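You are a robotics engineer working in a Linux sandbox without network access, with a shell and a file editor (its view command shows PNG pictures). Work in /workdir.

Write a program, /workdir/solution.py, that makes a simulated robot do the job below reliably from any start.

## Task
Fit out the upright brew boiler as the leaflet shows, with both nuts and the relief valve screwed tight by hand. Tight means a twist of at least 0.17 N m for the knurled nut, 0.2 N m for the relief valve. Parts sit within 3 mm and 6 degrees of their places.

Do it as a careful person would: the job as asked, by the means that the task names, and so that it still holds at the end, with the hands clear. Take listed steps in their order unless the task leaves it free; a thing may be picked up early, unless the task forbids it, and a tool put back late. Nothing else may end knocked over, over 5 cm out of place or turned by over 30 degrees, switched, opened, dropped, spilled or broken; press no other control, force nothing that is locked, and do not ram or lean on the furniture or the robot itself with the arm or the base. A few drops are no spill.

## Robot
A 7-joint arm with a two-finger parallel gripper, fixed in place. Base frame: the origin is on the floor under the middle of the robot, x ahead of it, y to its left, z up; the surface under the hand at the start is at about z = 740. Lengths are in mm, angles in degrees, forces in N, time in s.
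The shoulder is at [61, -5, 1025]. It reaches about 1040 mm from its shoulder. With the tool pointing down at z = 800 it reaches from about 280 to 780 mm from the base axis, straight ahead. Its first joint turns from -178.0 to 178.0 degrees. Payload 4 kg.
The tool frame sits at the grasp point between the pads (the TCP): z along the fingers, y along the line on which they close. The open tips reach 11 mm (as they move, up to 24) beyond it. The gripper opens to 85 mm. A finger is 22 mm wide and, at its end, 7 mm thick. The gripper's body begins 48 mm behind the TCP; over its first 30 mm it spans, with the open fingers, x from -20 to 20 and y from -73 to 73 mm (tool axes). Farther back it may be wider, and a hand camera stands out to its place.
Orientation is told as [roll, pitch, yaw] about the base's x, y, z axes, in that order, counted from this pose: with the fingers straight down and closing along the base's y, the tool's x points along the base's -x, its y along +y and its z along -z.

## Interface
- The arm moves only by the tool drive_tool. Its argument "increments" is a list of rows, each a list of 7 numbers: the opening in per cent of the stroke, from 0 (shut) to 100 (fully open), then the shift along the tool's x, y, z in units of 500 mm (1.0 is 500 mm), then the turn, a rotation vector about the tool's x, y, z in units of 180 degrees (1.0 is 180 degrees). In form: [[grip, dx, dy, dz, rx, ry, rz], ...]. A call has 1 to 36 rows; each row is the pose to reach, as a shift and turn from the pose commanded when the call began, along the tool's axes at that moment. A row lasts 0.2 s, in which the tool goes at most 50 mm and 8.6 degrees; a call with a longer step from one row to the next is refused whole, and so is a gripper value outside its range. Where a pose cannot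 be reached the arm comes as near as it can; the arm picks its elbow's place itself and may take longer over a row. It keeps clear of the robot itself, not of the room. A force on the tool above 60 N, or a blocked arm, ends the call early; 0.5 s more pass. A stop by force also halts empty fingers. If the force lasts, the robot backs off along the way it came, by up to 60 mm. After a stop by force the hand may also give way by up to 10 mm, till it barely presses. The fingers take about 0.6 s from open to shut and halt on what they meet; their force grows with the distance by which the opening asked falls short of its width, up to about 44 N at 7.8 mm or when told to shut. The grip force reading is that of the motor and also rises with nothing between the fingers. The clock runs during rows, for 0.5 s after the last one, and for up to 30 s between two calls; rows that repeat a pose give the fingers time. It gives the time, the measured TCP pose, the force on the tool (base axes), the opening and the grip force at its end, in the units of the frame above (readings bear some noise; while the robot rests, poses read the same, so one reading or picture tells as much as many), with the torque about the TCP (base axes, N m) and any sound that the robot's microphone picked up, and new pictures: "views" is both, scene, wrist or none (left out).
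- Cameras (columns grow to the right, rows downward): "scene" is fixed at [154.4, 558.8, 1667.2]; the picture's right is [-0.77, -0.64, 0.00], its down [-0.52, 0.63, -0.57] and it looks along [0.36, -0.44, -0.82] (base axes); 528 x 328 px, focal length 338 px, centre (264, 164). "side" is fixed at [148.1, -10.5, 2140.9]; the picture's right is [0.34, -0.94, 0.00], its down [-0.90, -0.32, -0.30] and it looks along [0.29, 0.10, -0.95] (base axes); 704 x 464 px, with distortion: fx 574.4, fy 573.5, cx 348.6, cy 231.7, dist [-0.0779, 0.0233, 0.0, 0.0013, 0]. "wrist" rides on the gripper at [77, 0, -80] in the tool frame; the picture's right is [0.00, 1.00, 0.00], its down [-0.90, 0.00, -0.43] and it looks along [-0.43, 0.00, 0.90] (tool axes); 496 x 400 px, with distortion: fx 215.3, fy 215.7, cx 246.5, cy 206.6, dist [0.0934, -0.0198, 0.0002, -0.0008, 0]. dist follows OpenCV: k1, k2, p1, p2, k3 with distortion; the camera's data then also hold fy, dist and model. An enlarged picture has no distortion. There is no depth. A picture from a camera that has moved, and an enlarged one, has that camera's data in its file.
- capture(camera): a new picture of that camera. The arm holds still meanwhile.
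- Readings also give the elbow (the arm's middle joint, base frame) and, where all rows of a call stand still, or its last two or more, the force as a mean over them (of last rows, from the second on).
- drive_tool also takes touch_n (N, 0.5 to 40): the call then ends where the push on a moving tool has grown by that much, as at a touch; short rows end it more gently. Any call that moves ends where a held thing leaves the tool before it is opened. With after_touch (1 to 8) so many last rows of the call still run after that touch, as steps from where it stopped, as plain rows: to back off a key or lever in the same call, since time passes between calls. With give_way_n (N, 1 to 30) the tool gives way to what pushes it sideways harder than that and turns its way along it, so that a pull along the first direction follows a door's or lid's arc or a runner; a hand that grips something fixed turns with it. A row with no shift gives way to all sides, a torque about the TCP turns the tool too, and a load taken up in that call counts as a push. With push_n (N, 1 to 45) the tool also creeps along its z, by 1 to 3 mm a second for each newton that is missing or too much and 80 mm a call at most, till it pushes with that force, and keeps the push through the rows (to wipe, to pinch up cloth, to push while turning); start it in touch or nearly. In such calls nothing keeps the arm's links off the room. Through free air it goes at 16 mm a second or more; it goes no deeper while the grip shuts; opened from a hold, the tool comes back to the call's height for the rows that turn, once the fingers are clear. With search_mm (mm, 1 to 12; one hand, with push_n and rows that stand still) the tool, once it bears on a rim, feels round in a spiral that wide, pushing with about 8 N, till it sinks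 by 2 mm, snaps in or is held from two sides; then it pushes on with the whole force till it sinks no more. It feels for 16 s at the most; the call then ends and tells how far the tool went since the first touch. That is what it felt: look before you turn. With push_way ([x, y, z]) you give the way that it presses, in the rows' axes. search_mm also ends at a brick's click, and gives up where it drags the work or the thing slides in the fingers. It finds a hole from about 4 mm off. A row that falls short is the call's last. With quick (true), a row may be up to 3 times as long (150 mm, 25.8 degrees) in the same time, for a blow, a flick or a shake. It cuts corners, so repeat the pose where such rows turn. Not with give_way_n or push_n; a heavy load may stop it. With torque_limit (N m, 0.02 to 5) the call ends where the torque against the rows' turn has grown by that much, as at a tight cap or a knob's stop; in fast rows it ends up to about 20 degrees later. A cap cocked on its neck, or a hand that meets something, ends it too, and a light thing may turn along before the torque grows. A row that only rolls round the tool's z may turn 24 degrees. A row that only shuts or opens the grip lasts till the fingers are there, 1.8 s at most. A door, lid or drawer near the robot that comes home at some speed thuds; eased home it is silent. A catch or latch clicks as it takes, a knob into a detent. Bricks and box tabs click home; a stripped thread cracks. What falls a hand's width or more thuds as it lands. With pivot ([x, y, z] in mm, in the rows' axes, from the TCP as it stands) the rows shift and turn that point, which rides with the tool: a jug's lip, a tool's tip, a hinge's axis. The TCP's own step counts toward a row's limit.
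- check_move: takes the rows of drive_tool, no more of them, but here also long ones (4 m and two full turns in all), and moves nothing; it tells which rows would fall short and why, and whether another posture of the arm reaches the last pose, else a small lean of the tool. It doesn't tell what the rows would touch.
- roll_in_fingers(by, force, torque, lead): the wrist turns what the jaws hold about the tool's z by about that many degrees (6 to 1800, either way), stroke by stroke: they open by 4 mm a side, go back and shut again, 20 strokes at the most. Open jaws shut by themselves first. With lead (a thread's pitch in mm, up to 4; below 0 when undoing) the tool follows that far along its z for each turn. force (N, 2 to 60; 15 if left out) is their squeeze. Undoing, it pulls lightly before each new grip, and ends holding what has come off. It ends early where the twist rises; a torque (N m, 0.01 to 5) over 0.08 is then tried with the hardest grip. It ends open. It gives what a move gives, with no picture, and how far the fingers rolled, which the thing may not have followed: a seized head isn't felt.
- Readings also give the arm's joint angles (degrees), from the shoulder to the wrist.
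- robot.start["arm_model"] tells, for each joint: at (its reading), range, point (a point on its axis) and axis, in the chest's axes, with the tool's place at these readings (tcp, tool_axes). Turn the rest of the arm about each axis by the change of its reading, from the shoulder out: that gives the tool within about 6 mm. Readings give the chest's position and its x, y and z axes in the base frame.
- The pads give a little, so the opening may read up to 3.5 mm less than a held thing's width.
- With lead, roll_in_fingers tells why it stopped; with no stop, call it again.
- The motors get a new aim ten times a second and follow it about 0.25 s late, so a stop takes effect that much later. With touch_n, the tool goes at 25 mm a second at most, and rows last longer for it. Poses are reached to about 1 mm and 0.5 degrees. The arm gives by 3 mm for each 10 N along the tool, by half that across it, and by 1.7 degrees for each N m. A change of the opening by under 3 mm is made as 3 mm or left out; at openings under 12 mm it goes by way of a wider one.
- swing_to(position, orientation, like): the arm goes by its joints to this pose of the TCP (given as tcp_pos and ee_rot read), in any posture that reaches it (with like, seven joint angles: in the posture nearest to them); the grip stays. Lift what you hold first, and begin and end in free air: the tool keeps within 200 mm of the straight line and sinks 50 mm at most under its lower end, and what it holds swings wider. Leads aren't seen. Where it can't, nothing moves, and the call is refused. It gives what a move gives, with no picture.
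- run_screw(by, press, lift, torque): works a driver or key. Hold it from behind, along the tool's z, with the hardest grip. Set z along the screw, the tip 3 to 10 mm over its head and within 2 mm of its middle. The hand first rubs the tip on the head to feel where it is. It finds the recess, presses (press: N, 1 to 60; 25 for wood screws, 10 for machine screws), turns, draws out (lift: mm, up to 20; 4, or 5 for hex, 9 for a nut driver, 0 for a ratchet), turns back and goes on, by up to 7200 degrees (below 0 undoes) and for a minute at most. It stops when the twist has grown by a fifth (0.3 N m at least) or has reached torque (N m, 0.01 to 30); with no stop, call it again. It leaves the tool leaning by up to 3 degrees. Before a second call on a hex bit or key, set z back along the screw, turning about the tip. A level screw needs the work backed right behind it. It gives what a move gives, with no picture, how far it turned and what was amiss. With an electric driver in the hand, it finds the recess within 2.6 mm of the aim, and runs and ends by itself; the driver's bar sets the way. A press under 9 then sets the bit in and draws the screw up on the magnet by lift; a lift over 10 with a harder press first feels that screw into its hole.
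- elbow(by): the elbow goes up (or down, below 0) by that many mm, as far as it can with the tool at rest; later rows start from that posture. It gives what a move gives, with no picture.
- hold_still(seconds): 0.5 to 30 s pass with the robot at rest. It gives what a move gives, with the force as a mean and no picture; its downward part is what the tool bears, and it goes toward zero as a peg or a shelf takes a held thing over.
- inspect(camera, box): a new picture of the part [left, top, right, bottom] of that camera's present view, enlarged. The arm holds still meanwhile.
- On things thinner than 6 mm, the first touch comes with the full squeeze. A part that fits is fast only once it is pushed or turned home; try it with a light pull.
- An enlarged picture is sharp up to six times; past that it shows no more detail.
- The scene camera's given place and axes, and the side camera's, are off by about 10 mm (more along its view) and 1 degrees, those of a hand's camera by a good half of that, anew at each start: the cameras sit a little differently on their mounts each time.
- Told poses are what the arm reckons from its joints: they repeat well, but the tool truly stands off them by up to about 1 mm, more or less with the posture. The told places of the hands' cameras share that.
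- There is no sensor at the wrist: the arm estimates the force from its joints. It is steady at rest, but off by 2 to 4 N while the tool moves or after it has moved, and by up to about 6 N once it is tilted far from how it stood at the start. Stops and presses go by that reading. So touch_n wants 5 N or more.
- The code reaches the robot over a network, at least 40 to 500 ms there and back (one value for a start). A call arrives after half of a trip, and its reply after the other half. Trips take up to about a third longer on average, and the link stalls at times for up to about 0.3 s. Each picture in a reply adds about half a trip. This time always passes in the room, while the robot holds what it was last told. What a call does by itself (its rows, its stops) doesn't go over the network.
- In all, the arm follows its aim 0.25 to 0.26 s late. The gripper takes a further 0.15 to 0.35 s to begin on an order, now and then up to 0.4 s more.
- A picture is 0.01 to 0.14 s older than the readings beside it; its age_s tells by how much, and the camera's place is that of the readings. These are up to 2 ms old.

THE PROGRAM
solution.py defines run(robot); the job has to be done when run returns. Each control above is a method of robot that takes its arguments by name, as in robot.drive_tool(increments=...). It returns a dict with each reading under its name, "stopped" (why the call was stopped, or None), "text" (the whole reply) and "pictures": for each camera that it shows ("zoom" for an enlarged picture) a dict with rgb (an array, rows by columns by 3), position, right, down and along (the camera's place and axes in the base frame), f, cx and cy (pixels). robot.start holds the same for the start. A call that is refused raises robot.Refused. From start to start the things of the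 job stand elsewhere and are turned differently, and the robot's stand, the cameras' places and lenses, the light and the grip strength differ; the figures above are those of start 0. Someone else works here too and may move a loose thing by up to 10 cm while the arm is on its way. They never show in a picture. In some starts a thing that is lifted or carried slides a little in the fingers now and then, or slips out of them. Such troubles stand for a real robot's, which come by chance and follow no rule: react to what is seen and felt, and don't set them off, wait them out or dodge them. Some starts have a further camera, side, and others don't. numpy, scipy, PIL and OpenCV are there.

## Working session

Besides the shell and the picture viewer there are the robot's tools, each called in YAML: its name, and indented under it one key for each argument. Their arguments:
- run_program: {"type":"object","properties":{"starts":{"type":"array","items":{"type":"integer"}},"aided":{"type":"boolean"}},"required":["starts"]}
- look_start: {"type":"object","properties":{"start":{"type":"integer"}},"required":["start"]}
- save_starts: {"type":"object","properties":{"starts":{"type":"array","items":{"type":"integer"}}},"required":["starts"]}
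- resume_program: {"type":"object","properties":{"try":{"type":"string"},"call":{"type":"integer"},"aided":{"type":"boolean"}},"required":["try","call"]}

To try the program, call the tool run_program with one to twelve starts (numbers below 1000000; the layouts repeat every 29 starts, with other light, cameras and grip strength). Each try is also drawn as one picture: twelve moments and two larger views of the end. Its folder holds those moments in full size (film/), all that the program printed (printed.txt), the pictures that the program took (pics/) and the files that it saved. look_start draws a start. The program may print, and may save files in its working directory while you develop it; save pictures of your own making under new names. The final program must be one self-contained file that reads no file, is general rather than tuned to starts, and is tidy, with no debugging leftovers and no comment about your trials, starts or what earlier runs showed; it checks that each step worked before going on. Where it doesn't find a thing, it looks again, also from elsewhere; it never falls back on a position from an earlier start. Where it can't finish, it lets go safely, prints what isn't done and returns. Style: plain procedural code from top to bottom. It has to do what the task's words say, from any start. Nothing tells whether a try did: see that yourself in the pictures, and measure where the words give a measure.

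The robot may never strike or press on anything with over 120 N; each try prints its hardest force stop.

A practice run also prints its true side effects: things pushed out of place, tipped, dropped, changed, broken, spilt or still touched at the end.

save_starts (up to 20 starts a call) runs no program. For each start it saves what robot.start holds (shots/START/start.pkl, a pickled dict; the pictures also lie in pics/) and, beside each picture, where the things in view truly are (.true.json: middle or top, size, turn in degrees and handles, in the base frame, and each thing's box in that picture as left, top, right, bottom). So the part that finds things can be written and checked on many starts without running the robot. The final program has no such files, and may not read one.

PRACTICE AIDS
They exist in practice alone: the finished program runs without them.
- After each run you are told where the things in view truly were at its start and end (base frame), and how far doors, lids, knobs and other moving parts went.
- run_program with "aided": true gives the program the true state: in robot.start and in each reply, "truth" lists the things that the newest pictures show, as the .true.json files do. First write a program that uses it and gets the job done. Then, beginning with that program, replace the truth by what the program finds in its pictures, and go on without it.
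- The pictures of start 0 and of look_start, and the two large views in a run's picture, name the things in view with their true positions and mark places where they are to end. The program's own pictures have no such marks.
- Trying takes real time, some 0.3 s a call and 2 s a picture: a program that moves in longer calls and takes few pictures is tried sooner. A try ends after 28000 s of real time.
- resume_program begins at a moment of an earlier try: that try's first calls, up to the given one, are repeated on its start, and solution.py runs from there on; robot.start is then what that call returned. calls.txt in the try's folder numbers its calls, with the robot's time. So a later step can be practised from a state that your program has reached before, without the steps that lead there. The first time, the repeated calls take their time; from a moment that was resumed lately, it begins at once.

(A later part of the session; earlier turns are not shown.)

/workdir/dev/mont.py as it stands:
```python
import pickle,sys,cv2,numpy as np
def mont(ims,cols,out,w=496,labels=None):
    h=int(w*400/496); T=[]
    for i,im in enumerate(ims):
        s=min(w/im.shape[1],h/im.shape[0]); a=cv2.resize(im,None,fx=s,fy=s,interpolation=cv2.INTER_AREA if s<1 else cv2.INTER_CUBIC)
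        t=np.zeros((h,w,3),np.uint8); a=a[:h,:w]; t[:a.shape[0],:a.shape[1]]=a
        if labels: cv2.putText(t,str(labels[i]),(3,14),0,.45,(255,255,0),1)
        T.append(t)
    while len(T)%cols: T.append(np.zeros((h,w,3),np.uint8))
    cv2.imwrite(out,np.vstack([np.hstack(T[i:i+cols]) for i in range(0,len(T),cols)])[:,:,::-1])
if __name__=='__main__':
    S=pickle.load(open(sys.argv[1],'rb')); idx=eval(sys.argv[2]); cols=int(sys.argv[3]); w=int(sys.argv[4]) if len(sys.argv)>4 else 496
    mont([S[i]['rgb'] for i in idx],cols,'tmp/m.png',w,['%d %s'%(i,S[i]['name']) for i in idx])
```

```bash
cd /workdir; cat src/3_camera.py; cat src/4_survey.py
```

```text
# ---------------------------------------------------------------- pictures

# Each colour's range of hue and least saturation, in the plane of log(R / G) and log(G / B).
HUES = {"red": (-20, 18, 0.3), "copper": (18, 54, 0.13), "brass": (50, 132, 0.27), "green": (135, 162.5, 0.22),
        "bench": (162.5, 192, 0.16), "blue": (200, 275, 0.35)}
BACKDROP = ("bench", "steel")
BENCH_TINT = np.array([-0.38, 0.07])


def told_eye(shot):
    """Where the camera is said to have been for a picture."""
    axes = Rotation.from_matrix(np.transpose([shot["right"], shot["down"], shot["along"]]))
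    return frame(shot["position"], axes.as_rotvec(degrees=True))


def note_camera():
    """Note the hand camera's lens, and where it is said to sit on the hand."""
    state.reading = state.robot.drive_tool(increments=[[100, 0, 0, 0, 0, 0, 0]] * 4, views="wrist")
    state.lens = state.reading["pictures"]["wrist"]
    state.camera = state.told_camera = inv(tool()) @ told_eye(state.lens)


def snap(box):
    """An undistorted picture of a part of the hand camera's view, with the tool pose that it was taken at."""
    shot = state.robot.inspect(camera="wrist", box=[float(edge) for edge in box])["pictures"]["zoom"]
    pose, gap = told_eye(shot) @ inv(state.told_camera), state.reading["finger_gap"]
    rgb = np.asarray(shot["rgb"], np.float32)
    smooth = np.log(cv2.GaussianBlur(rgb, (0, 0), 0.8) + 8)
    return SimpleNamespace(
        rgb=rgb, logs=cv2.GaussianBlur(np.log(rgb + 25), (0, 0), 0.8), tint=smooth[..., :2] - smooth[..., 1:],
        f=shot["f"], centre=np.array([shot["cx"], shot["cy"]]) - 0.5, size=np.array(rgb.shape[1::-1]), tool=pose, gap=gap,
        hand=[(fingers(gap), pose)] + ([(state.held[0], pose @ state.held[1])] if state.held else []))


def snap_at(point, radius):
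    """A picture that just holds a ball around a point."""
    lens = state.lens
    size = np.array(lens["rgb"].shape[1::-1])
    local = place(inv(tool() @ state.camera), point)
    slope = local[:2] / max(local[2], 1)
    middle = (lens["cx"], lens["cy"]) + lens["f"] * slope * (1 + lens["dist"][0] * min(slope @ slope, 1))
    half = size * np.clip(lens["f"] * radius / max(local[2], 1) / size[1], 1 / 12, 1 / 2)
    middle = np.clip(middle, half, size - half)
    return snap(np.r_[middle - half, middle + half])


def eye_of(picture):
    return picture.tool @ state.camera


def pixels(picture, points):
    local = place(inv(eye_of(picture)), points)
    return local[..., :2] / np.maximum(local[..., 2:], 1) * picture.f + picture.centre


def in_frame(picture, spots, border=4):
    return ((spots > border) & (spots < picture.size - 1 - border)).all(-1)


def outline_mask(picture, things, grow=1):
    """The pixels that the things cover."""
    mask = np.zeros(picture.size[::-1], np.uint8)
    for model, pose in things:
        for solid in model.bodies:
            corners = [np.r_[point, z] for point in solid.outline for z in (solid.low, solid.high)]
            spots = np.clip(pixels(picture, place(pose, corners)), -4000, 4000)
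            cv2.fillConvexPoly(mask, cv2.convexHull(spots.round().astype(np.int32)), 1)
    return cv2.dilate(mask, np.ones((grow, grow), np.uint8)) > 0


def balance_colours(pictures):
    """Take the camera's colour cast from the green of the bench."""
    tints = np.concatenate([picture.tint[(picture.tint[..., 0] < -0.2) & (abs(picture.tint[..., 1] - 0.13) < 0.15)]
                            for picture in pictures])
    state.cast = np.median(tints, axis=0) - BENCH_TINT if len(tints) else np.zeros(2)


def sort_colours(picture):
    """Give a picture a mask for each colour, and one of the pixels that the hand leaves free."""
    red, yellow = np.moveaxis(picture.tint - state.cast, 2, 0)
    hue, saturation = (np.degrees(np.arctan2(yellow, red)) + 40) % 360 - 40, np.hypot(red, yellow)
    picture.free = ~outline_mask(picture, picture.hand)
    lit = picture.rgb.max(2) > 22
    picture.masks = {colour: lit & (hue > low) & (hue < high) & (saturation > least)
                     for colour, (low, high, least) in HUES.items()}
    picture.masks["pale"] = (saturation < 0.14) & (picture.rgb[..., 1] > 60)
    picture.masks["steel"] = ~picture.masks["bench"] & ~picture.masks["brass"]
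    return picture


def sample(picture, image, spots):
    """An image's values at spots of a picture, and at which of them the view is free."""
    columns, rows = np.moveaxis(np.clip(spots.round(), 0, picture.size - 1).astype(int), -1, 0)
    return image[rows, columns], in_frame(picture, spots, 1) & picture.free[rows, columns]


def look_up(picture, image, points):
    return sample(picture, image, pixels(picture, points))


def zoom_at(picture, point):
    """Pixels to a millimetre."""
    return picture.f / norm(point - eye_of(picture)[:3, 3])


# ---------------------------------------------------------------- rough poses from colours

def views_of(model, point, pictures, things=()):
    """The pictures that show a point, made ready to look for a model there.

    What stands in front is masked. Blurred layers tell how well each pixel suits each of the model's colours
    (it may hide parts of itself) and, last, any of them.
    """
    views = []
    for picture in pictures:
        zoom = zoom_at(picture, point)
        if not in_frame(picture, pixels(picture, point), 0):
            continue
        own = np.any([picture.masks[colour] for colour in model.palette if colour not in BACKDROP], axis=0)
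        own = cv2.morphologyEx(own.astype(np.uint8), cv2.MORPH_CLOSE, np.ones((2 * int(2 * zoom) + 1,) * 2, np.uint8))
        layers = np.dstack([np.maximum(picture.masks[colour], 0.8 * own * (colour not in BACKDROP))
                            for colour in model.palette] + [own]).astype(np.float32)
        in_front = [(SimpleNamespace(bodies=[solid]), pose) for other, pose in things for solid in other.bodies
                    if pose[2, 3] + solid.high > point[2] + 10 and zoom_at(picture, place(pose, solid.middle)) > zoom]
        view = SimpleNamespace(**vars(picture), layers=[cv2.GaussianBlur(layers, (0, 0), blur * zoom) for blur in (2, 0.8)])
        view.free = picture.free & ~outline_mask(picture, in_front)
        views.append(view)
    return views


def cover(model, poses, views, sharp):
    """For a stack of poses, how well a model fills patches of its colours in the views (0 to 1)."""
    points, ways = place(poses, model.skin), circle(1, corners=16)
    inside, outside = np.zeros((2, len(poses)))
    skin_count, rim_count = 0.1 * len(model.skin), 1.0
    for view in views:
        spots = pixels(view, points)
        values, shown = sample(view, view.layers[sharp], spots)
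        inside += (values[:, np.arange(len(model.skin)), model.colours] * shown).sum(1)
        skin_count += shown.sum(1)
        middles = spots.mean(1, keepdims=True)
        extents = ((spots - middles) @ ways.T).max(1) + 1.5 + 2.5 * zoom_at(view, points[0, 0])
        values, shown = sample(view, view.layers[sharp], middles + extents[..., None] * ways)
        outside += ((1 - values[..., -1]) * shown).sum(1)
        rim_count += shown.sum(1)
    return inside / skin_count * outside / rim_count


def best_cover(model, poses, views, spread):
    """The pose that suits the colours best: one of those given, bettered by ever smaller random steps."""
    random, score = np.random.default_rng(0), 0
    for scale in (1, 0.8, 0.6, 0.5, 0.4, 0.3, 0.2, 0.15, 0.1):
        scores = cover(model, poses, views, scale < 0.5)
        best, score = poses[np.argsort(-scores)[:6]], scores.max()
        parents = best[random.integers(len(best), size=120)]
        steps = random.normal(size=(120, 6)) * spread * scale * (random.random((120, 6)) < 0.6)
        children = parents.copy()
        children[:, :3, :3] = Rotation.from_rotvec(steps[:, 3:], degrees=True).as_matrix() @ parents[:, :3, :3]
        children[:, :3, 3] += steps[:, :3] + (parents - children)[:, :3, :3] @ model.middle
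        poses = np.r_[best, children]
    return poses[0], score


def colour_spots(colour, pictures, things=()):
    """Places over the bench where several pictures agree on a patch of a colour, the surest first."""
    filled, rays, heights = [], [], TABLE + np.arange(0, 180, 4)
    for picture in pictures:
        mask = cv2.morphologyEx(picture.masks[colour].astype(np.uint8), cv2.MORPH_OPEN, np.ones((2, 2), np.uint8))
        image = np.zeros(mask.shape, np.float32)
        for contour in cv2.findContours(mask, cv2.RETR_EXTERNAL, cv2.CHAIN_APPROX_SIMPLE)[0]:
            hull = cv2.convexHull(contour)
            moments, eye = cv2.moments(hull), eye_of(picture)
            if 30 < moments["m00"] * ((eye[2, 3] - TABLE) / picture.f) ** 2 < 12000:
                cv2.fillConvexPoly(image, hull, 1)
                slope = (np.array([moments["m10"], moments["m01"]]) / moments["m00"] - picture.centre) / picture.f
                way = eye[:3, :3] @ np.r_[slope, 1]
                rays.append(eye[:3, 3] + np.outer((heights - eye[2, 3]) / way[2], way))
        filled.append(cv2.GaussianBlur(image, (0, 0), 4))
    if not rays:
        return []
    rays, votes, count = np.array(rays), 0, 0.7
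    for picture, image in zip(pictures, filled):
        values, shown = look_up(picture, image, rays)
        shown &= ~hidden(things, rays.reshape(-1, 3), eye_of(picture)[:3, 3]).reshape(shown.shape)
        votes, count = votes + values * shown, count + shown
    scores, spots = votes / count, []
    for k in np.argsort(-scores.max(1)):
        point = rays[k, scores[k].argmax()]
        if scores[k].max() > 0.1 and on_bench(point, -15) and all(norm(point - other) > 12 for other in spots):
            spots.append(point)
    return spots


def on_bench(point, slack=0.0):
    return cv2.pointPolygonTest(state.bench, (float(point[0]), float(point[1])), True) > -slack


# ---------------------------------------------------------------- exact poses from edges

def edge_offsets(picture, spots, normals, reach):
    """How far along its normal the nearest clear edge lies from each spot, and how clear it is."""
    steps = np.arange(-2 * reach - 2, 2 * reach + 3) / 2
    profile = 0
    for aside in (-1.5, 0, 1.5):
        line = (spots + aside * normals[:, ::-1] * (-1, 1))[:, None] + steps[:, None] * normals[:, None]
        profile = profile + cv2.remap(picture.logs, line.astype(np.float32), None, cv2.INTER_LINEAR,
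                                      borderMode=cv2.BORDER_REPLICATE) / 3
    slope = norm(profile[:, 2:] - profile[:, :-2], axis=2)
    before, here, after, steps = slope[:, :-2], slope[:, 1:-1], slope[:, 2:], steps[2:-2]
    merit = (here >= after) * (here > before) * here ** 2 / (here ** 2 + 0.08 ** 2) * np.exp(-1.4 * (steps / reach) ** 2)
    best = np.arange(len(spots)), merit.argmax(1)
    fraction = (before[best] - after[best]) / np.minimum(before[best] - 2 * here[best] + after[best], -1e-9) / 2
    return (steps[best[1]] + np.clip(fraction, -0.5, 0.5) / 2,
            (merit[best] > 0) * here[best] ** 2 / (here[best] ** 2 + 0.05 ** 2))


def edge_rows(model, pose, picture, things, reach):
    """For each edge point in view: its offset in pixels, its weight, and the offset's rates of change
    with the model's pose (as for nudge) and with the camera's mount."""
    eye = eye_of(picture)
    sight = place(inv(pose), eye[:3, 3]) - model.edges[:, :3]
    one, other = (sight * model.edges[:, 6:9]).sum(1) > 0, (sight * model.edges[:, 9:12]).sum(1) > 0
    edges = model.edges[(one != other) | (one & (model.edges[:, 12] > 0))]
    points = place(pose, edges[:, :3])
    shown = in_frame(picture, pixels(picture, points))
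    shown[shown] = ~hidden([(model, pose), *things], points[shown], eye[:3, 3])
    if not shown.any():
        return np.zeros((0, 14))
    points, spots = points[shown], pixels(picture, points[shown])
    along = pixels(picture, points + 0.01 * edges[shown, 3:6] @ pose[:3, :3].T) - spots
    normals = along[:, ::-1] * (1, -1) / (norm(along, axis=1)[:, None] + 1e-12)
    local = place(inv(eye), points)
    rate = np.c_[normals, -(normals * local[:, :2]).sum(1) / local[:, 2]] * picture.f / local[:, 2:]
    outer = rate @ eye[:3, :3].T
    return np.c_[np.transpose(edge_offsets(picture, spots, normals, reach)),
                 outer, np.radians(np.cross(points - place(pose, model.middle), outer)),
                 -rate, -np.radians(np.cross(local, rate))]


def fit(model, pose, pictures, spread, reach=10, things=(), mount=(0.001,) * 6, pad_pictures=()):
    """Lay a model's edges on those of the pictures; return its pose and the share of them that is found.

    "spread" is how far the pose may be off (shifts, turns), "mount" the same for the camera on the hand.
    """
    things = [(other, where) for other, where in things
              if norm(place(where, other.middle) - place(pose, model.middle)) < other.radius + model.radius + 120]
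    stiffness, moved = 1 / np.r_[spread, mount] ** 2, np.zeros(12)
    for pixel_reach in [int(r) for r in np.geomspace(reach, 2, 7).round()] + [2, 2]:
        rows = [edge_rows(model, pose, picture, picture.hand + things, pixel_reach)
                for picture in pictures]
        rows += [edge_rows(pads(picture.gap), picture.tool, picture, [], pixel_reach) * np.r_[1, 3, [0] * 6, [1] * 6]
                 for picture in pad_pictures]
        rows = np.concatenate(rows + [np.zeros((0, 14))])
        offsets, clear, rates, step = rows[:, 0], rows[:, 1], rows[:, 2:], np.zeros(12)
        for _ in range(6):
            weighted = rates.T * clear / (1 + ((offsets - rates @ step) / (0.35 * pixel_reach)) ** 2) ** 2 / 4
            step = np.linalg.solve(weighted @ rates + np.diag(stiffness), weighted @ offsets - stiffness * moved)
        pose, moved = nudge(pose, step[:6], model.middle), moved + step
        state.camera = state.camera @ frame(*step[6:].reshape(2, 3) * (mount[0] > 0.01))
    return pose, (np.minimum(clear, 1) * (abs(offsets - rates @ step) < 1.2)).sum() / max(len(rows), 20)


# ---------------------------------------------------------------- finding things

CELL = 4.0
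GROUND = np.stack(np.meshgrid(np.arange(200, 1100, CELL), np.arange(-640, 760, CELL), [TABLE + 4]), -1)[:, :, 0]
ON_BENCH = (10, 10, 0.3, 0.1, 0.1, 10)
SLIDING = np.array([6, 6, 0, 0, 0, 8])
LOOSE = (3, 3, 3, 10, 10, 10)
MOUNT_ERROR = (6, 6, 6, 0.6, 0.6, 0.6)
MOUNT_KNOWN = (0.001,) * 6
SUPPORTS = (0, 8, 16)


def ground_map(pictures, colour):
    """For each cell of the bench, the share of pictures that show a colour there; and how many show it at all."""
    looks = [look_up(picture, picture.masks[colour], GROUND) for picture in pictures]
    count = np.sum([shown for _, shown in looks], axis=0)
    return np.sum([values & shown for values, shown in looks], axis=0) / np.maximum(count, 1), count


def map_bench(pictures):
    """Note where the bench's top lies bare, and how far it goes."""
    share, count = ground_map(pictures, "bench")
    state.bare = cv2.morphologyEx((share > 0.1).astype(np.uint8), cv2.MORPH_OPEN, np.ones((4, 4), np.uint8)) > 0
    state.covered = (count > 0) & ~state.bare
    if not state.bare.any():
        raise Trouble("the bench is not in view")
    state.bench = cv2.convexHull(GROUND[state.bare][:, :2].astype(np.float32))


def best_footprint(inside, size, yaws):
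    """Where a rectangle best lies on a map, with bare bench around it: its pose and score."""
    offsets = np.arange(-60, 61) * CELL
    cells, best = np.stack(np.meshgrid(offsets, offsets, [0]), -1)[:, :, 0], (None, -1)
    for yaw in yaws:
        outside = (abs(place(spin(-yaw), cells)[..., :2]) - np.array(size) / 2).max(-1)
        inner, outer = (outside < 0) & (outside > -24), (outside > 0) & (outside < 16)
        scores = (cv2.filter2D(inside.astype(np.float32), -1, inner / inner.sum(), borderType=cv2.BORDER_CONSTANT)
                  + cv2.filter2D(state.bare.astype(np.float32), -1, outer / outer.sum() / 2 - inner / inner.sum(),
                                 borderType=cv2.BORDER_CONSTANT))
        if scores.max() > best[1]:
            best = frame((*GROUND.reshape(-1, 3)[scores.argmax(), :2], TABLE), (0, 0, yaw)), scores.max()
    return best


def within(pose, size):
    """The cells of the bench in a rectangle."""
    return (abs(place(inv(pose), GROUND)[..., :2]) < np.array(size) / 2).all(-1)


def fitted_on(pose):
    """The fitted parts, with the boiler at a pose."""
    return {name: (PARTS[name], pose @ where) for name, where in state.fitted.items()}


def note_boiler(pose):
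    state.things.update(fitted_on(pose), boiler=(BOILER, pose))


def track_boiler(pictures, reach):
    """Bring the boiler's pose up to date if it stands about where it did."""
    spread = (3, 3, 0.001, 0.001, 0.001, 3)
    pose, support = fit(BOILER, state.things["boiler"][1], pictures, spread, reach, surroundings("boiler"))
    if support > 0.55:
        note_boiler(pose)
    return support > 0.55


def find_boiler(pictures):
    """Note the boiler's pose, found by its brass nipple, its outline and its edges.

    As long as the camera's place on the hand is uncertain, several places are tried.
    """
    rough, trials, found, told = [], [], [], state.camera
    for spot in [spot for spot in colour_spots("brass", pictures) if spot[2] > TABLE + 100][:14]:
        under = frame((*spot[:2], TABLE))
        poses = np.array([under @ spin(yaw) @ frame((-NIPPLE_X, 0, 0)) for yaw in range(0, 360, 10)])
        views = views_of(BOILER, spot, pictures)
        rough.append((*best_cover(BOILER, poses, views, SLIDING), views))
    shifts, mount = ((0,), MOUNT_KNOWN) if state.calibrated else ((-12, -6, 0, 6, 12), MOUNT_ERROR)
    for (pose, _, views), x, y in product(sorted(rough, key=lambda entry: -entry[1])[:3], shifts, shifts):
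        state.camera = told @ frame((x, y, 0))
        trials.append((*best_cover(BOILER, pose[None], views, SLIDING), state.camera))
    for (pose, _, camera), turn in product(sorted(trials, key=lambda entry: -entry[1])[:4], (0, -12, 12)):
        state.camera, pose = camera, pose @ spin(turn)
        for reach in (16, 8):
            pose, support = fit(BOILER, pose, pictures, ON_BENCH, reach, fitted_on(pose).values(), mount)
        found.append((support, pose, state.camera))
    support, pose, camera = max(found, key=lambda entry: entry[0], default=(0, None, None))
    state.camera = camera if support > 0.55 else told
    if support <= 0.55:
        raise Trouble("the boiler was not found")
    note_boiler(pose)


def find_fixtures(pictures):
    """Note the two kitting boards, the leaflet and the parts bin, as far as they are in view."""
    pale = (ground_map(pictures, "pale")[0] > 0.3) & ~state.bare & ~within(state.things["boiler"][1], (190, 160))
    for name in ("board 1", "board 2"):
        rough, score = best_footprint(pale, (170, 190), range(0, 180, 4))
        if score > 0.95:
            flat, _ = fit(BOARD, rough, pictures, ON_BENCH, 10, surroundings())
            trials = [(fit(extras, flat @ spin(turn), pictures, (0.01,) * 6, 2, surroundings())[1], model, turn)
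                      for model, extras in BOARD_KINDS for turn in (0, 180)]
            _, model, turn = max(trials, key=lambda trial: trial[0])
            state.things[name] = model, flat @ spin(turn)
            pale &= ~within(flat, (200, 220))
    beyond = GROUND[..., 0] > state.things["boiler"][1][0, 3] + 100
    rough, score = best_footprint(pale & beyond, (420, 193), range(-110, -69, 2))
    if score > 0.15:
        state.things["leaflet"] = LEAFLET, rough @ frame((0, -96, 0)) @ LEAFLET_SLOPE
    blue = (ground_map(pictures, "blue")[0] > 0.1) & ~state.bare
    count, labels = cv2.connectedComponents(blue.astype(np.uint8))
    for label in range(1, count):
        cells = GROUND[labels == label][:, :2].astype(np.float32)
        if len(cells) > 90 and on_bench(np.percentile(cells, 50, axis=0), 40):
            outline = cv2.boxPoints(cv2.minAreaRect(cells)).astype(float)
            state.things[f"bin {label}"] = shape([prism(outline, 0, 65)], 50), up(TABLE)


def resting_poses(model, spot, tilt):
    """The ways in which a part may rest at a tilt with its telling colour at a spot."""
    poses = []
    for yaw, roll in product(range(0, 360, 15 if tilt else 360), range(0, model.period or 1, 20 if tilt else 10)):
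        pose = spin(yaw) @ lean(tilt) @ spin(roll)
        anchor, lowest = place(pose, model.anchor), place(pose, model.corners)[:, 2].min()
        levels = [TABLE + support - lowest for support in SUPPORTS if abs(TABLE + support - lowest + anchor[2] - spot[2]) < 20]
        poses += [frame((*(spot - anchor)[:2], z)) @ pose for z in levels + [max(spot[2] - anchor[2], TABLE - lowest)]]
    return np.array(poses)


def footing(model, pose, things):
    """1 for a part that rests on something; less if it would float or be sunk in the bench."""
    points = place(pose, model.corners)
    lowest = points[:, 2].min() - TABLE
    return np.exp(-(max(distance(things, points, 0, lowest) - 3, -lowest - 3, 0) / 6) ** 2)


def raised_out(model, pose, things):
    """A resting part's pose, raised by the little that it seems sunk into the bench or a board."""
    points = place(pose, model.corners)
    slabs = [(BOARD, where) for other, where in things if any(other is kind for kind, _ in BOARD_KINDS)]
    return up(np.clip(-distance(slabs, points, 0, points[:, 2].min() - TABLE), 0, 3)) @ pose


def refine(model, poses, views, things, spread):
    """A part's pose by its colours and then its edges, and how sure that is (0 to 1)."""
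    rough, _ = best_cover(model, poses, views, np.array(spread) / (1, 1, 1, 3, 3, 2))
    reach = round(2 + 2 * max(zoom_at(view, rough[:3, 3]) for view in views))
    pose, support = max((fit(model, rough @ spin(turn), views, spread, reach, things)
                         for turn in ((0, 20, -20) if model.period == 60 else (0,))), key=lambda entry: entry[1])
    return pose, cover(model, pose[None], views, True)[0] * (0.3 + 0.7 * support)


def locate(model, spots, pictures, things, guess=None):
    """The likeliest pose of a part at one of the spots, or near a guess, and how sure it is."""
    trials, found = [], []
    for spot in spots:
        views = views_of(model, spot, pictures, things)
        groups = [resting_poses(model, spot, tilt) for tilt in model.tilts] + ([] if guess is None else [guess[None]])
        trials += [(cover(model, poses, views, False).max(), poses, views) for poses in groups if len(views) > 1]
    for _, poses, views in sorted(trials, key=lambda trial: -trial[0])[:7]:
        pose, sure = refine(model, poses, views, things, LOOSE)
        if model.reversible and tilt_of(pose) > 90:
            pose = pose @ frame(model.middle) @ DOWN @ frame(-model.middle)
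        found.append((pose, sure * footing(model, pose, things) * (1 if tilt_of(pose) < 8 else 0.92)))
    if not found:
        return None, 0
    pose, sure = max(found, key=lambda entry: entry[1])
    if tilt_of(pose) < model.level:
        pose = frame(place(pose, model.anchor), (0, 0, yaw_of(pose))) @ frame(-np.array(model.anchor))
    return raised_out(model, pose, things), sure


def find_part(model, pictures):
    """The likeliest pose of a part among what the known things leave unexplained, or None."""
    others = [thing for name, thing in state.things.items() if name.startswith(("leaflet", "bin"))]
    spots = [spot for spot in colour_spots(model.colour, pictures, surroundings())
             if distance(others, np.linspace((*spot[:2], TABLE), (*spot[:2], TABLE + 270), 28)) > 12]
    pose, sure = locate(model, spots[:12], pictures, surroundings())
    return pose if sure > 0.3 else None


def explain(pictures, things, sought=()):
    """Strike the known things' colours from the pictures, so that a sought thing is not mixed up with them."""
    for picture in pictures:
        spared = outline_mask(picture, sought)
        for model, pose in things:
            coloured = SimpleNamespace(bodies=[solid for solid in model.bodies if solid.colour])
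            mask = outline_mask(picture, [(coloured, pose)], 5) & ~spared
            for colour in {solid.colour for solid in coloured.bodies}:
                picture.masks[colour] = picture.masks[colour] & ~mask


def find_parts(pictures, names):
    """Note where the named parts are; the large ones first, since the small ones have their colours."""
    explain(pictures, surroundings())
    for name in sorted(names, key=lambda name: -PARTS[name].radius):
        pose = find_part(PARTS[name], pictures)
        if pose is not None:
            state.things[name] = PARTS[name], pose
            explain(pictures, [state.things[name]])


def sweep(near, far, shift):
    """Pictures of the whole bench from two rows of places, so that each spot shows from several sides."""
    stops = [(near, y + shift, -75) for y in range(-220, 461, 170)]
    stops += [(far, y - shift, -255) for y in range(400, -281, -170)]
    pictures = []
    for x, y, yaw in stops:
        travel(within_reach(frame((x, y, 1070), (0, 0, yaw + heading((x, y)) / 3)) @ DOWN))
        pictures.append(snap((68, 2, 428, 292)))
    if state.cast is None:
        balance_colours(pictures)
    return [sort_colours(picture) for picture in pictures]


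def calibrate(pictures):
    """Find how the camera sits on the hand, from the boiler seen all round and from the pads."""
    pose = state.things["boiler"][1]
    top, close = place(pose, (0, 0, FLANGE_TOP)), []
    for yaw, slant in ((90, 0), (155, 22), (220, 0), (290, 22)):
        turned = spin(heading(top)) @ lean(-slant) @ spin(yaw) @ DOWN
        travel(within_reach(frame(top - place(turned @ state.camera, (0, 0, 230))) @ turned))
        close.append(snap_at(top, 80))
    grip(55)
    own = snap_at(place(tool(), (11, 0, 0)), 45)
    own.hand = []
    pose, _ = fit(BOILER, pose, pictures + close, ON_BENCH, 12, mount=MOUNT_ERROR)
    seen, _ = max((fit(pads(own.gap), own.tool @ up(z), [own], (3, 3, 3, 0.01, 0.01, 0.01)) for z in (0, -3, 3, -6, 6)),
                  key=lambda entry: entry[1])
    state.camera = inv(seen) @ eye_of(own)
    pose, support = fit(BOILER, pose, pictures + close, ON_BENCH, 12, mount=MOUNT_ERROR, pad_pictures=[own])
    if support < 0.6:
        raise Trouble("the boiler was not seen clearly")
    state.calibrated = True
    note_boiler(pose)


def survey(wanted):
    """Look over the bench, if need be from other places too, until the wanted part is found."""
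    for rows in ((490, 600, 0), (640, 430, 70), (400, 680, -60)):
        if not state.held:
            grip(STROKE)
        pictures = sweep(*rows)
        try:
            map_bench(pictures)
            if not state.calibrated:
                find_boiler(pictures)
                calibrate(pictures)
                map_bench([sort_colours(picture) for picture in pictures])
            elif not track_boiler(pictures, 5):
                find_boiler(pictures)
        except Trouble as trouble:
            print(f"Looking again: {trouble}.")
            continue
        state.things = {name: state.things[name] for name in ("boiler", *state.fitted)}
        find_fixtures(pictures)
        find_parts(pictures, [name for name in PARTS if name not in state.fitted and not (state.held and name == wanted)])
        if state.held or wanted in state.things:
            return
    raise Trouble(f"the {wanted} was not found")


def two_pictures(point, radius, turned):
    """Close pictures of a point from two places, with the hand turned like the given pose if it can be."""
    things, goals = surroundings(), []
    outward = spin(heading(point)) @ lean(-18) @ spin(-heading(point))
    stances = [turned, outward @ turned] + [outward @ spin(heading(point) + yaw) @ DOWN for yaw in (120, 240)]
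    for stance, back, (x, y) in product(stances, (85, 130), ((0, 0), (90, 0), (20, 100), (20, -100), (-80, 0))):
        goal = stance.copy()
        goal[:3, 3] = point - stance[:3, :3] @ (x, y, back + radius)
        goal = within_reach(goal)
        eye = place(goal, state.camera[:3, 3])
        sight, (ahead, aside, away) = (eye - point) / norm(eye - point), place(inv(goal), point)
        if (len(goals) < 2 and ahead > -100 and abs(aside) < 130 and away > 60 and np.isfinite(strain(goal))
                and all(sight @ other < 0.95 for _, other in goals)
                and min(clearance(goal, state.opening, things), load_clearance(goal, things)) > 20
                and not hidden(things, point[None] + sight * radius, eye)[0]):
            goals.append((goal, sight))
    if len(goals) < 2:
        raise Trouble("there is no clear view")
    pictures = []
    for goal, _ in goals[::-1]:
        travel(goal)
        pictures.append(sort_colours(snap_at(point, radius + 20)))
    return pictures
```

```bash
cd /workdir; cat dev/hook_log.py; cat dev/h.py; cat dev/v5.py; ls runs; ls runs/021_start5 runs/021_start5/pics | head -120
```

```text
# ======== dev hook
import pickle, traceback, time as _time
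np.set_printoptions(precision=1, suppress=True, linewidth=200)
CAMERA = frame((77, 0, -80)) @ lean(-25.46) @ spin(90)
GUARD = 1700; LOG = open('log.txt', 'w'); PICS = []; EVENTS = []; DEPTH = [0]; TRUTH = {}; CALLS = [0]
def log(*a):
    LOG.write('%6.1f #%d ' % (state.reading['t'] if hasattr(state, 'reading') else 0, CALLS[0]) + '  ' * DEPTH[0] + ' '.join(str(x) for x in a) + '\n'); LOG.flush()
def _sh(pose, model=None):
    if pose is None: return 'None'
    return '%s yaw %.1f tilt %.1f' % (place(pose, model.middle if model else (0, 0, 0)), yaw_of(pose), tilt_of(pose))
def _nm(model):
    return next((n for n, m in [*PARTS.items(), ('boiler', BOILER)] if m is model), '?')
def _truth(name):
    return [(t['centre'], t.get('yaw'), t.get('tilt')) for t in TRUTH.get('last', []) if name.split()[-1] in t['name']]
class _Robot:
    def __init__(s, r): s.r = r; s.start = r.start; s.Refused = r.Refused
    def __getattr__(s, k):
        f = getattr(s.r, k)
        def call(**kw):
            r = f(**kw); CALLS[0] += 1
            if r.get('t', 0) > GUARD or CALLS[0] > 2000: raise KeyboardInterrupt('time guard')
            if r.get('truth'): TRUTH['last'] = r['truth']
            if k == 'drive_tool':
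                lim = {a: b for a, b in kw.items() if a != 'increments'}
                log('. drive n=%d g=%.1f' % (len(kw['increments']), kw['increments'][-1][0] * .85), lim or '', '->', r['tcp_pos'], r['ee_rot'], 'gap', r['finger_gap'], 'F', r['force'], 'T', r['wrist_torque'], 'q', np.round(r['joint angles']).astype(int), r['stopped'] or '', [l for l in r['text'].split('\n') if 'ound' in l or 'reach' in l] or '')
            elif k != 'inspect': log('. ' + k, kw, r.get('tcp_pos'), r.get('ee_rot'), r.get('joint angles'), 'F', r.get('force'), r.get('stopped'), r.get('fingers rolled', ''), r.get('strokes', ''), [l for l in r['text'].split('\n') if 'ound' in l] or '')
            if k == 'roll_in_fingers':
                t = s.r.capture(camera='wrist').get('truth') or []
                log('  grip', r.get('gripper_force'), 'truth', [(x['name'][-6:], x['centre'], x['yaw']) for x in t if 'nut' in x['name'] or 'valve' in x['name'] or 'boiler' in x['name']])
            elif k == 'inspect' and not PICS: log('inspect keys', list(r))
            return r
        return call
def _wrap(fname, before=None, after=None):
    f = globals()[fname]
    def g(*a, **k):
        if before is not None: log('>', fname, before(*a, **k))
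        DEPTH[0] += 1; t0 = _time.process_time()
        try: r = f(*a, **k)
        finally: DEPTH[0] -= 1
        if after: log('<', fname, after(r, *a, **k), 'cpu %.1f' % (_time.process_time() - t0))
        return r
    globals()[fname] = g
_snap = snap
def snap(box):
    p = _snap(box)
    p.id = len(PICS)
    PICS.append(dict(jpg=cv2.imencode('.jpg', p.rgb.astype(np.uint8), [1, 97])[1], f=p.f, centre=p.centre, size=p.size, tool=p.tool.copy(), gap=p.gap, id=p.id,
                     held=state.held and (_nm(state.held[0]), state.held[1]), truth=TRUTH.get('last'), camera=state.camera, cast=state.cast,
                     things={n: (next((i for i, k in enumerate(BOARD_KINDS) if k[0] is m), None) if n.startswith('board') else m.bodies[0].outline if n.startswith('bin') else None, w) for n, (m, w) in state.things.items()}))
    log('snap', p.id)
    return p
_first = lambda *a, **k: a[0] if a and isinstance(a[0], str) else ''
for _n in 'install take put_in tighten check recover park pick'.split():
    if _n in globals(): _wrap(_n, _first)
_wrap('survey', _first, lambda r, *a: '\n' + ''.join('        %s %s\n' % (n, _sh(w, m)) for n, (m, w) in state.things.items()) + ' cam %s %s' % ((inv(CAMERA) @ state.camera)[:3, 3], turn_of(inv(CAMERA) @ state.camera).round(2).tolist()))
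_wrap('locate', None, lambda r, m, *a: '%s %s sure %.2f truth %s' % (_nm(m), _sh(r[0], m), r[1], _truth(_nm(m))))
_wrap('track_boiler', None, lambda r, *a: '%s %s truth %s' % (r, _sh(state.things['boiler'][1]), _truth('boiler')))
_wrap('plan_grasp', None, lambda r, n: '%s parking %s slant %.0f goal %s spare %d flat %d' % (n, r.parking and 'tilt %.0f' % tilt_of(r.parking[0]), tilt_of(r.goal @ DOWN), r.goal[:3, 3], r.spare, r.flat) if r else 'NONE')
_fit = fit
def fit(model, pose, pictures, spread, *a, **k):
    r = _fit(model, pose, pictures, spread, *a, **k)
    if len(pictures) <= 2 and traceback.extract_stack()[-2].name not in ('<genexpr>', 'refine', 'look_at_held'):
        d = inv(pose) @ r[0]; log('fit', _nm(model), _sh(r[0], model), 'moved', d[:3, 3], turn_of(d), 'support %.2f' % r[1])
    return r
_wrap('refine', None, None)
_lah = look_at_held
def look_at_held(*a):
    g = state.held[1]; ok = _lah(*a); d = state.held[1] @ inv(g); m = state.held[0]
    log('held moved', ok, place(state.held[1], m.anchor) - place(g, m.anchor), turn_of(d), 'world', _sh(tool() @ state.held[1], m), 'truth', _truth(_nm(m)))
    return ok
_print = print
def print(*a):
    log('PRINT', *a); _print('%.0f' % state.reading['t'], *a)
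_run = run
def run(robot):
    try: _run(_Robot(robot))
    except BaseException: log(traceback.format_exc()); _print(traceback.format_exc()[-900:])
    finally:
        log('END cpu %.0f' % _time.process_time())
        pickle.dump(dict(pics=PICS, bare=getattr(state, 'bare', None), bench=getattr(state, 'bench', None)), open('data.pkl', 'wb'))
import glob,pickle,sys,time
sys.path.insert(0,'/workdir/dev')
from mont import mont
for _f in sorted(glob.glob('/workdir/src/*.py')): exec(compile(open(_f).read(),_f,'exec'))
CAMERA = frame((77, 0, -80)) @ lean(-25.46) @ spin(90)
np.set_printoptions(precision=2,suppress=True,linewidth=170)
def revive(p):
    if hasattr(p,'jpg'): p.rgb=cv2.imdecode(p.jpg,1)
    rgb=p.rgb=p.rgb.astype(np.float32); smooth=np.log(cv2.GaussianBlur(rgb,(0,0),0.8)+8)
    p.logs=cv2.GaussianBlur(np.log(rgb+25),(0,0),0.8); p.tint=smooth[...,:2]-smooth[...,1:]
    if not hasattr(p,'hand'): p.hand=[(fingers(p.gap),p.tool)]
    return p
def load(s,run='008'):
    D=pickle.load(open('/workdir/runs/%s_start%d/data.pkl'%(run,s),'rb'))
    for k,v in D.items():
        if k=='truth': continue
        for p in (v if isinstance(v,list) else [v]): revive(p)
    state.camera=CAMERA.copy(); state.things={}; state.fitted={}; balance_colours(D['sweep'])
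    for k,v in D.items():
        if k=='truth': continue
        for p in (v if isinstance(v,list) else [v]): sort_colours(p)
    return D
def tpose(t): return frame((t['centre'][0],t['centre'][1],TABLE),(0,0,t['yaw']))
def overlay(p,things,scale=2,gain=1.,crop=None):
    im=cv2.resize(np.clip(p.rgb*gain,0,255).astype(np.uint8),None,fx=scale,fy=scale,interpolation=cv2.INTER_CUBIC); eye=eye_of(p); U=[]
    for model,pose in things:
        sight=place(inv(pose),eye[:3,3])-model.edges[:,:3]
        one,other=(sight*model.edges[:,6:9]).sum(1)>0,(sight*model.edges[:,9:12]).sum(1)>0
        e=model.edges[(one!=other)|(one&(model.edges[:,12]>0))]; P=place(pose,e[:,:3]); P=P[~hidden(things,P,eye[:3,3])]
        for u in (pixels(p,P)+.5)*scale-.5:
            if abs(u).max()<5000: cv2.circle(im,(int(round(u[0])),int(round(u[1]))),1 if scale>1 else 0,(255,0,255),-1); U.append(u)
    if crop and U:
        U=np.array(U); a=np.maximum(U.min(0)-crop,0).astype(int); b=(U.max(0)+crop).astype(int); c=im[a[1]:b[1],a[0]:b[0]]
        if c.size: im=c
    return im
def show(pose,model=None):
    c=place(pose,model.middle if model else (0,0,0)); return '%s yaw %.1f tilt %.1f'%(np.round(c,1),yaw_of(pose),tilt_of(pose))
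def delta():
    d=inv(CAMERA)@state.camera; return np.r_[d[:3,3],turn_of(d)]
def things_of(d):
    th={}
    for n,(x,w) in d['things'].items():
        th[n]=(PARTS[n] if n in PARTS else BOILER if n=='boiler' else LEAFLET if n=='leaflet' else BOARD_KINDS[x][0] if n.startswith('board') else shape([prism(x,0,65)],50)),w
    return th
def run_data(run):
    D=pickle.load(open('/workdir/runs/%s/data.pkl'%run,'rb')); state.bare=D['bare']; state.bench=D['bench']; state.fitted={}; state.held=None
    state.cast=D['pics'][-1]['cast']; return D
def pic(D,i,setup=True):
    d=D['pics'][i]; p=SimpleNamespace(**d); p.hand=[(fingers(p.gap),p.tool)]+([(PARTS[d['held'][0]],p.tool@d['held'][1])] if d['held'] else [])
    if setup: state.camera=d['camera']; state.things=things_of(d)
    return sort_colours(revive(p))
def masks_img(p):
    im=np.zeros(p.rgb.shape,np.uint8)
    for c,v in dict(red=(255,0,0),copper=(200,100,40),brass=(230,220,60),green=(0,140,0),bench=(60,110,110),blue=(0,0,255),pale=(200,200,200)).items(): im[p.masks[c]]=v
    return im
def save(ims,name='tmp/m.png',cols=3,h=420):
    ims=[cv2.resize(i,(int(i.shape[1]*h/i.shape[0]),h),interpolation=cv2.INTER_AREA) for i in ims]; w=max(i.shape[1] for i in ims)
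    ims=[np.pad(i,((0,2),(0,w-i.shape[1]+2),(0,0))) for i in ims]; ims+=[ims[0]*0]*(-len(ims)%cols)
    cv2.imwrite(name,np.vstack([np.hstack(ims[k:k+cols]) for k in range(0,len(ims),cols)])[...,::-1])
exec(open('/workdir/dev/h.py').read())
D=run_data(sys.argv[1]); ims=[]; pic(D,int(sys.argv[3])); m=list(state.things.values())
for i in eval(sys.argv[2]):
    p=pic(D,i,False); ims.append(overlay(p,m,2))
save(ims,cols=2,h=560)
002_start0
003_start0
004_start0
005_start7
006_start0
007_start0
008_start1
008_start14
008_start2
008_start9
009_start1
009_start17
009_start2
009_start5
010_start1
010_start17
010_start2
010_start5
011_start0
011_start1
011_start17
011_start2
011_start3
011_start5
012_start0
012_start10
012_start11
012_start14
012_start15
012_start19
012_start8
012_start9
013_start8
014_start8
015_start0
015_start11
015_start15
015_start19
015_start6
015_start9
016_start19
017_start0
017_start1
017_start11
017_start19
017_start2
017_start3
017_start4
017_start5
017_start6
017_start7
017_start8
017_start9
018_start0
018_start15
018_start19
018_start4
018_start6
018_start9
019_start0
019_start1
020_start0
020_start4
021_start1
021_start19
021_start4
021_start5
runs/021_start5:
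calls.txt
data.pkl
film
film.png
log.txt
pics
printed.txt
solution.py

runs/021_start5/pics:
000_scene.json
000_scene.png
000_side.json
000_side.png
000_wrist.json
000_wrist.png
003_wrist.json
003_wrist.png
007_zoom.json
007_zoom.png
009_zoom.json
009_zoom.png
011_zoom.json
011_zoom.png
014_zoom.json
014_zoom.png
016_zoom.json
016_zoom.png
019_zoom.json
019_zoom.png
021_zoom.json
021_zoom.png
023_zoom.json
023_zoom.png
026_zoom.json
026_zoom.png
028_zoom.json
028_zoom.png
031_zoom.json
031_zoom.png
033_zoom.json
033_zoom.png
036_zoom.json
036_zoom.png
038_zoom.json
038_zoom.png
040_zoom.json
040_zoom.png
043_zoom.json
043_zoom.png
045_zoom.json
045_zoom.png
056_zoom.json
056_zoom.png
057_zoom.json
057_zoom.png
066_zoom.json
066_zoom.png
068_zoom.json
068_zoom.png
071_zoom.json
071_zoom.png
073_zoom.json
073_zoom.png
083_zoom.json
083_zoom.png
084_zoom.json
084_zoom.png
091_zoom.json
091_zoom.png
093_zoom.json
093_zoom.png
096_zoom.json
096_zoom.png
098_zoom.json
098_zoom.png
107_zoom.json
107_zoom.png
108_zoom.json
108_zoom.png
118_wrist.json
118_wrist.png
123_wrist.json
123_wrist.png
125_wrist.json
125_wrist.png
131_wrist.json
131_wrist.png
133_wrist.json
133_wrist.png
138_wrist.json
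138_wrist.png
140_wrist.json
140_wrist.png
145_wrist.json
145_wrist.png
150_wrist.json
150_wrist.png
157_wrist.json
157_wrist.png
162_wrist.json
162_wrist.png
167_wrist.json
167_wrist.png
173_wrist.json
173_wrist.png
178_wrist.json
178_wrist.png
183_wrist.json
183_wrist.png
187_zoom.json
187_zoom.png
189_zoom.json
189_zoom.png
191_zoom.json
191_zoom.png
193_zoom.json
193_zoom.png
201_zoom.json
```

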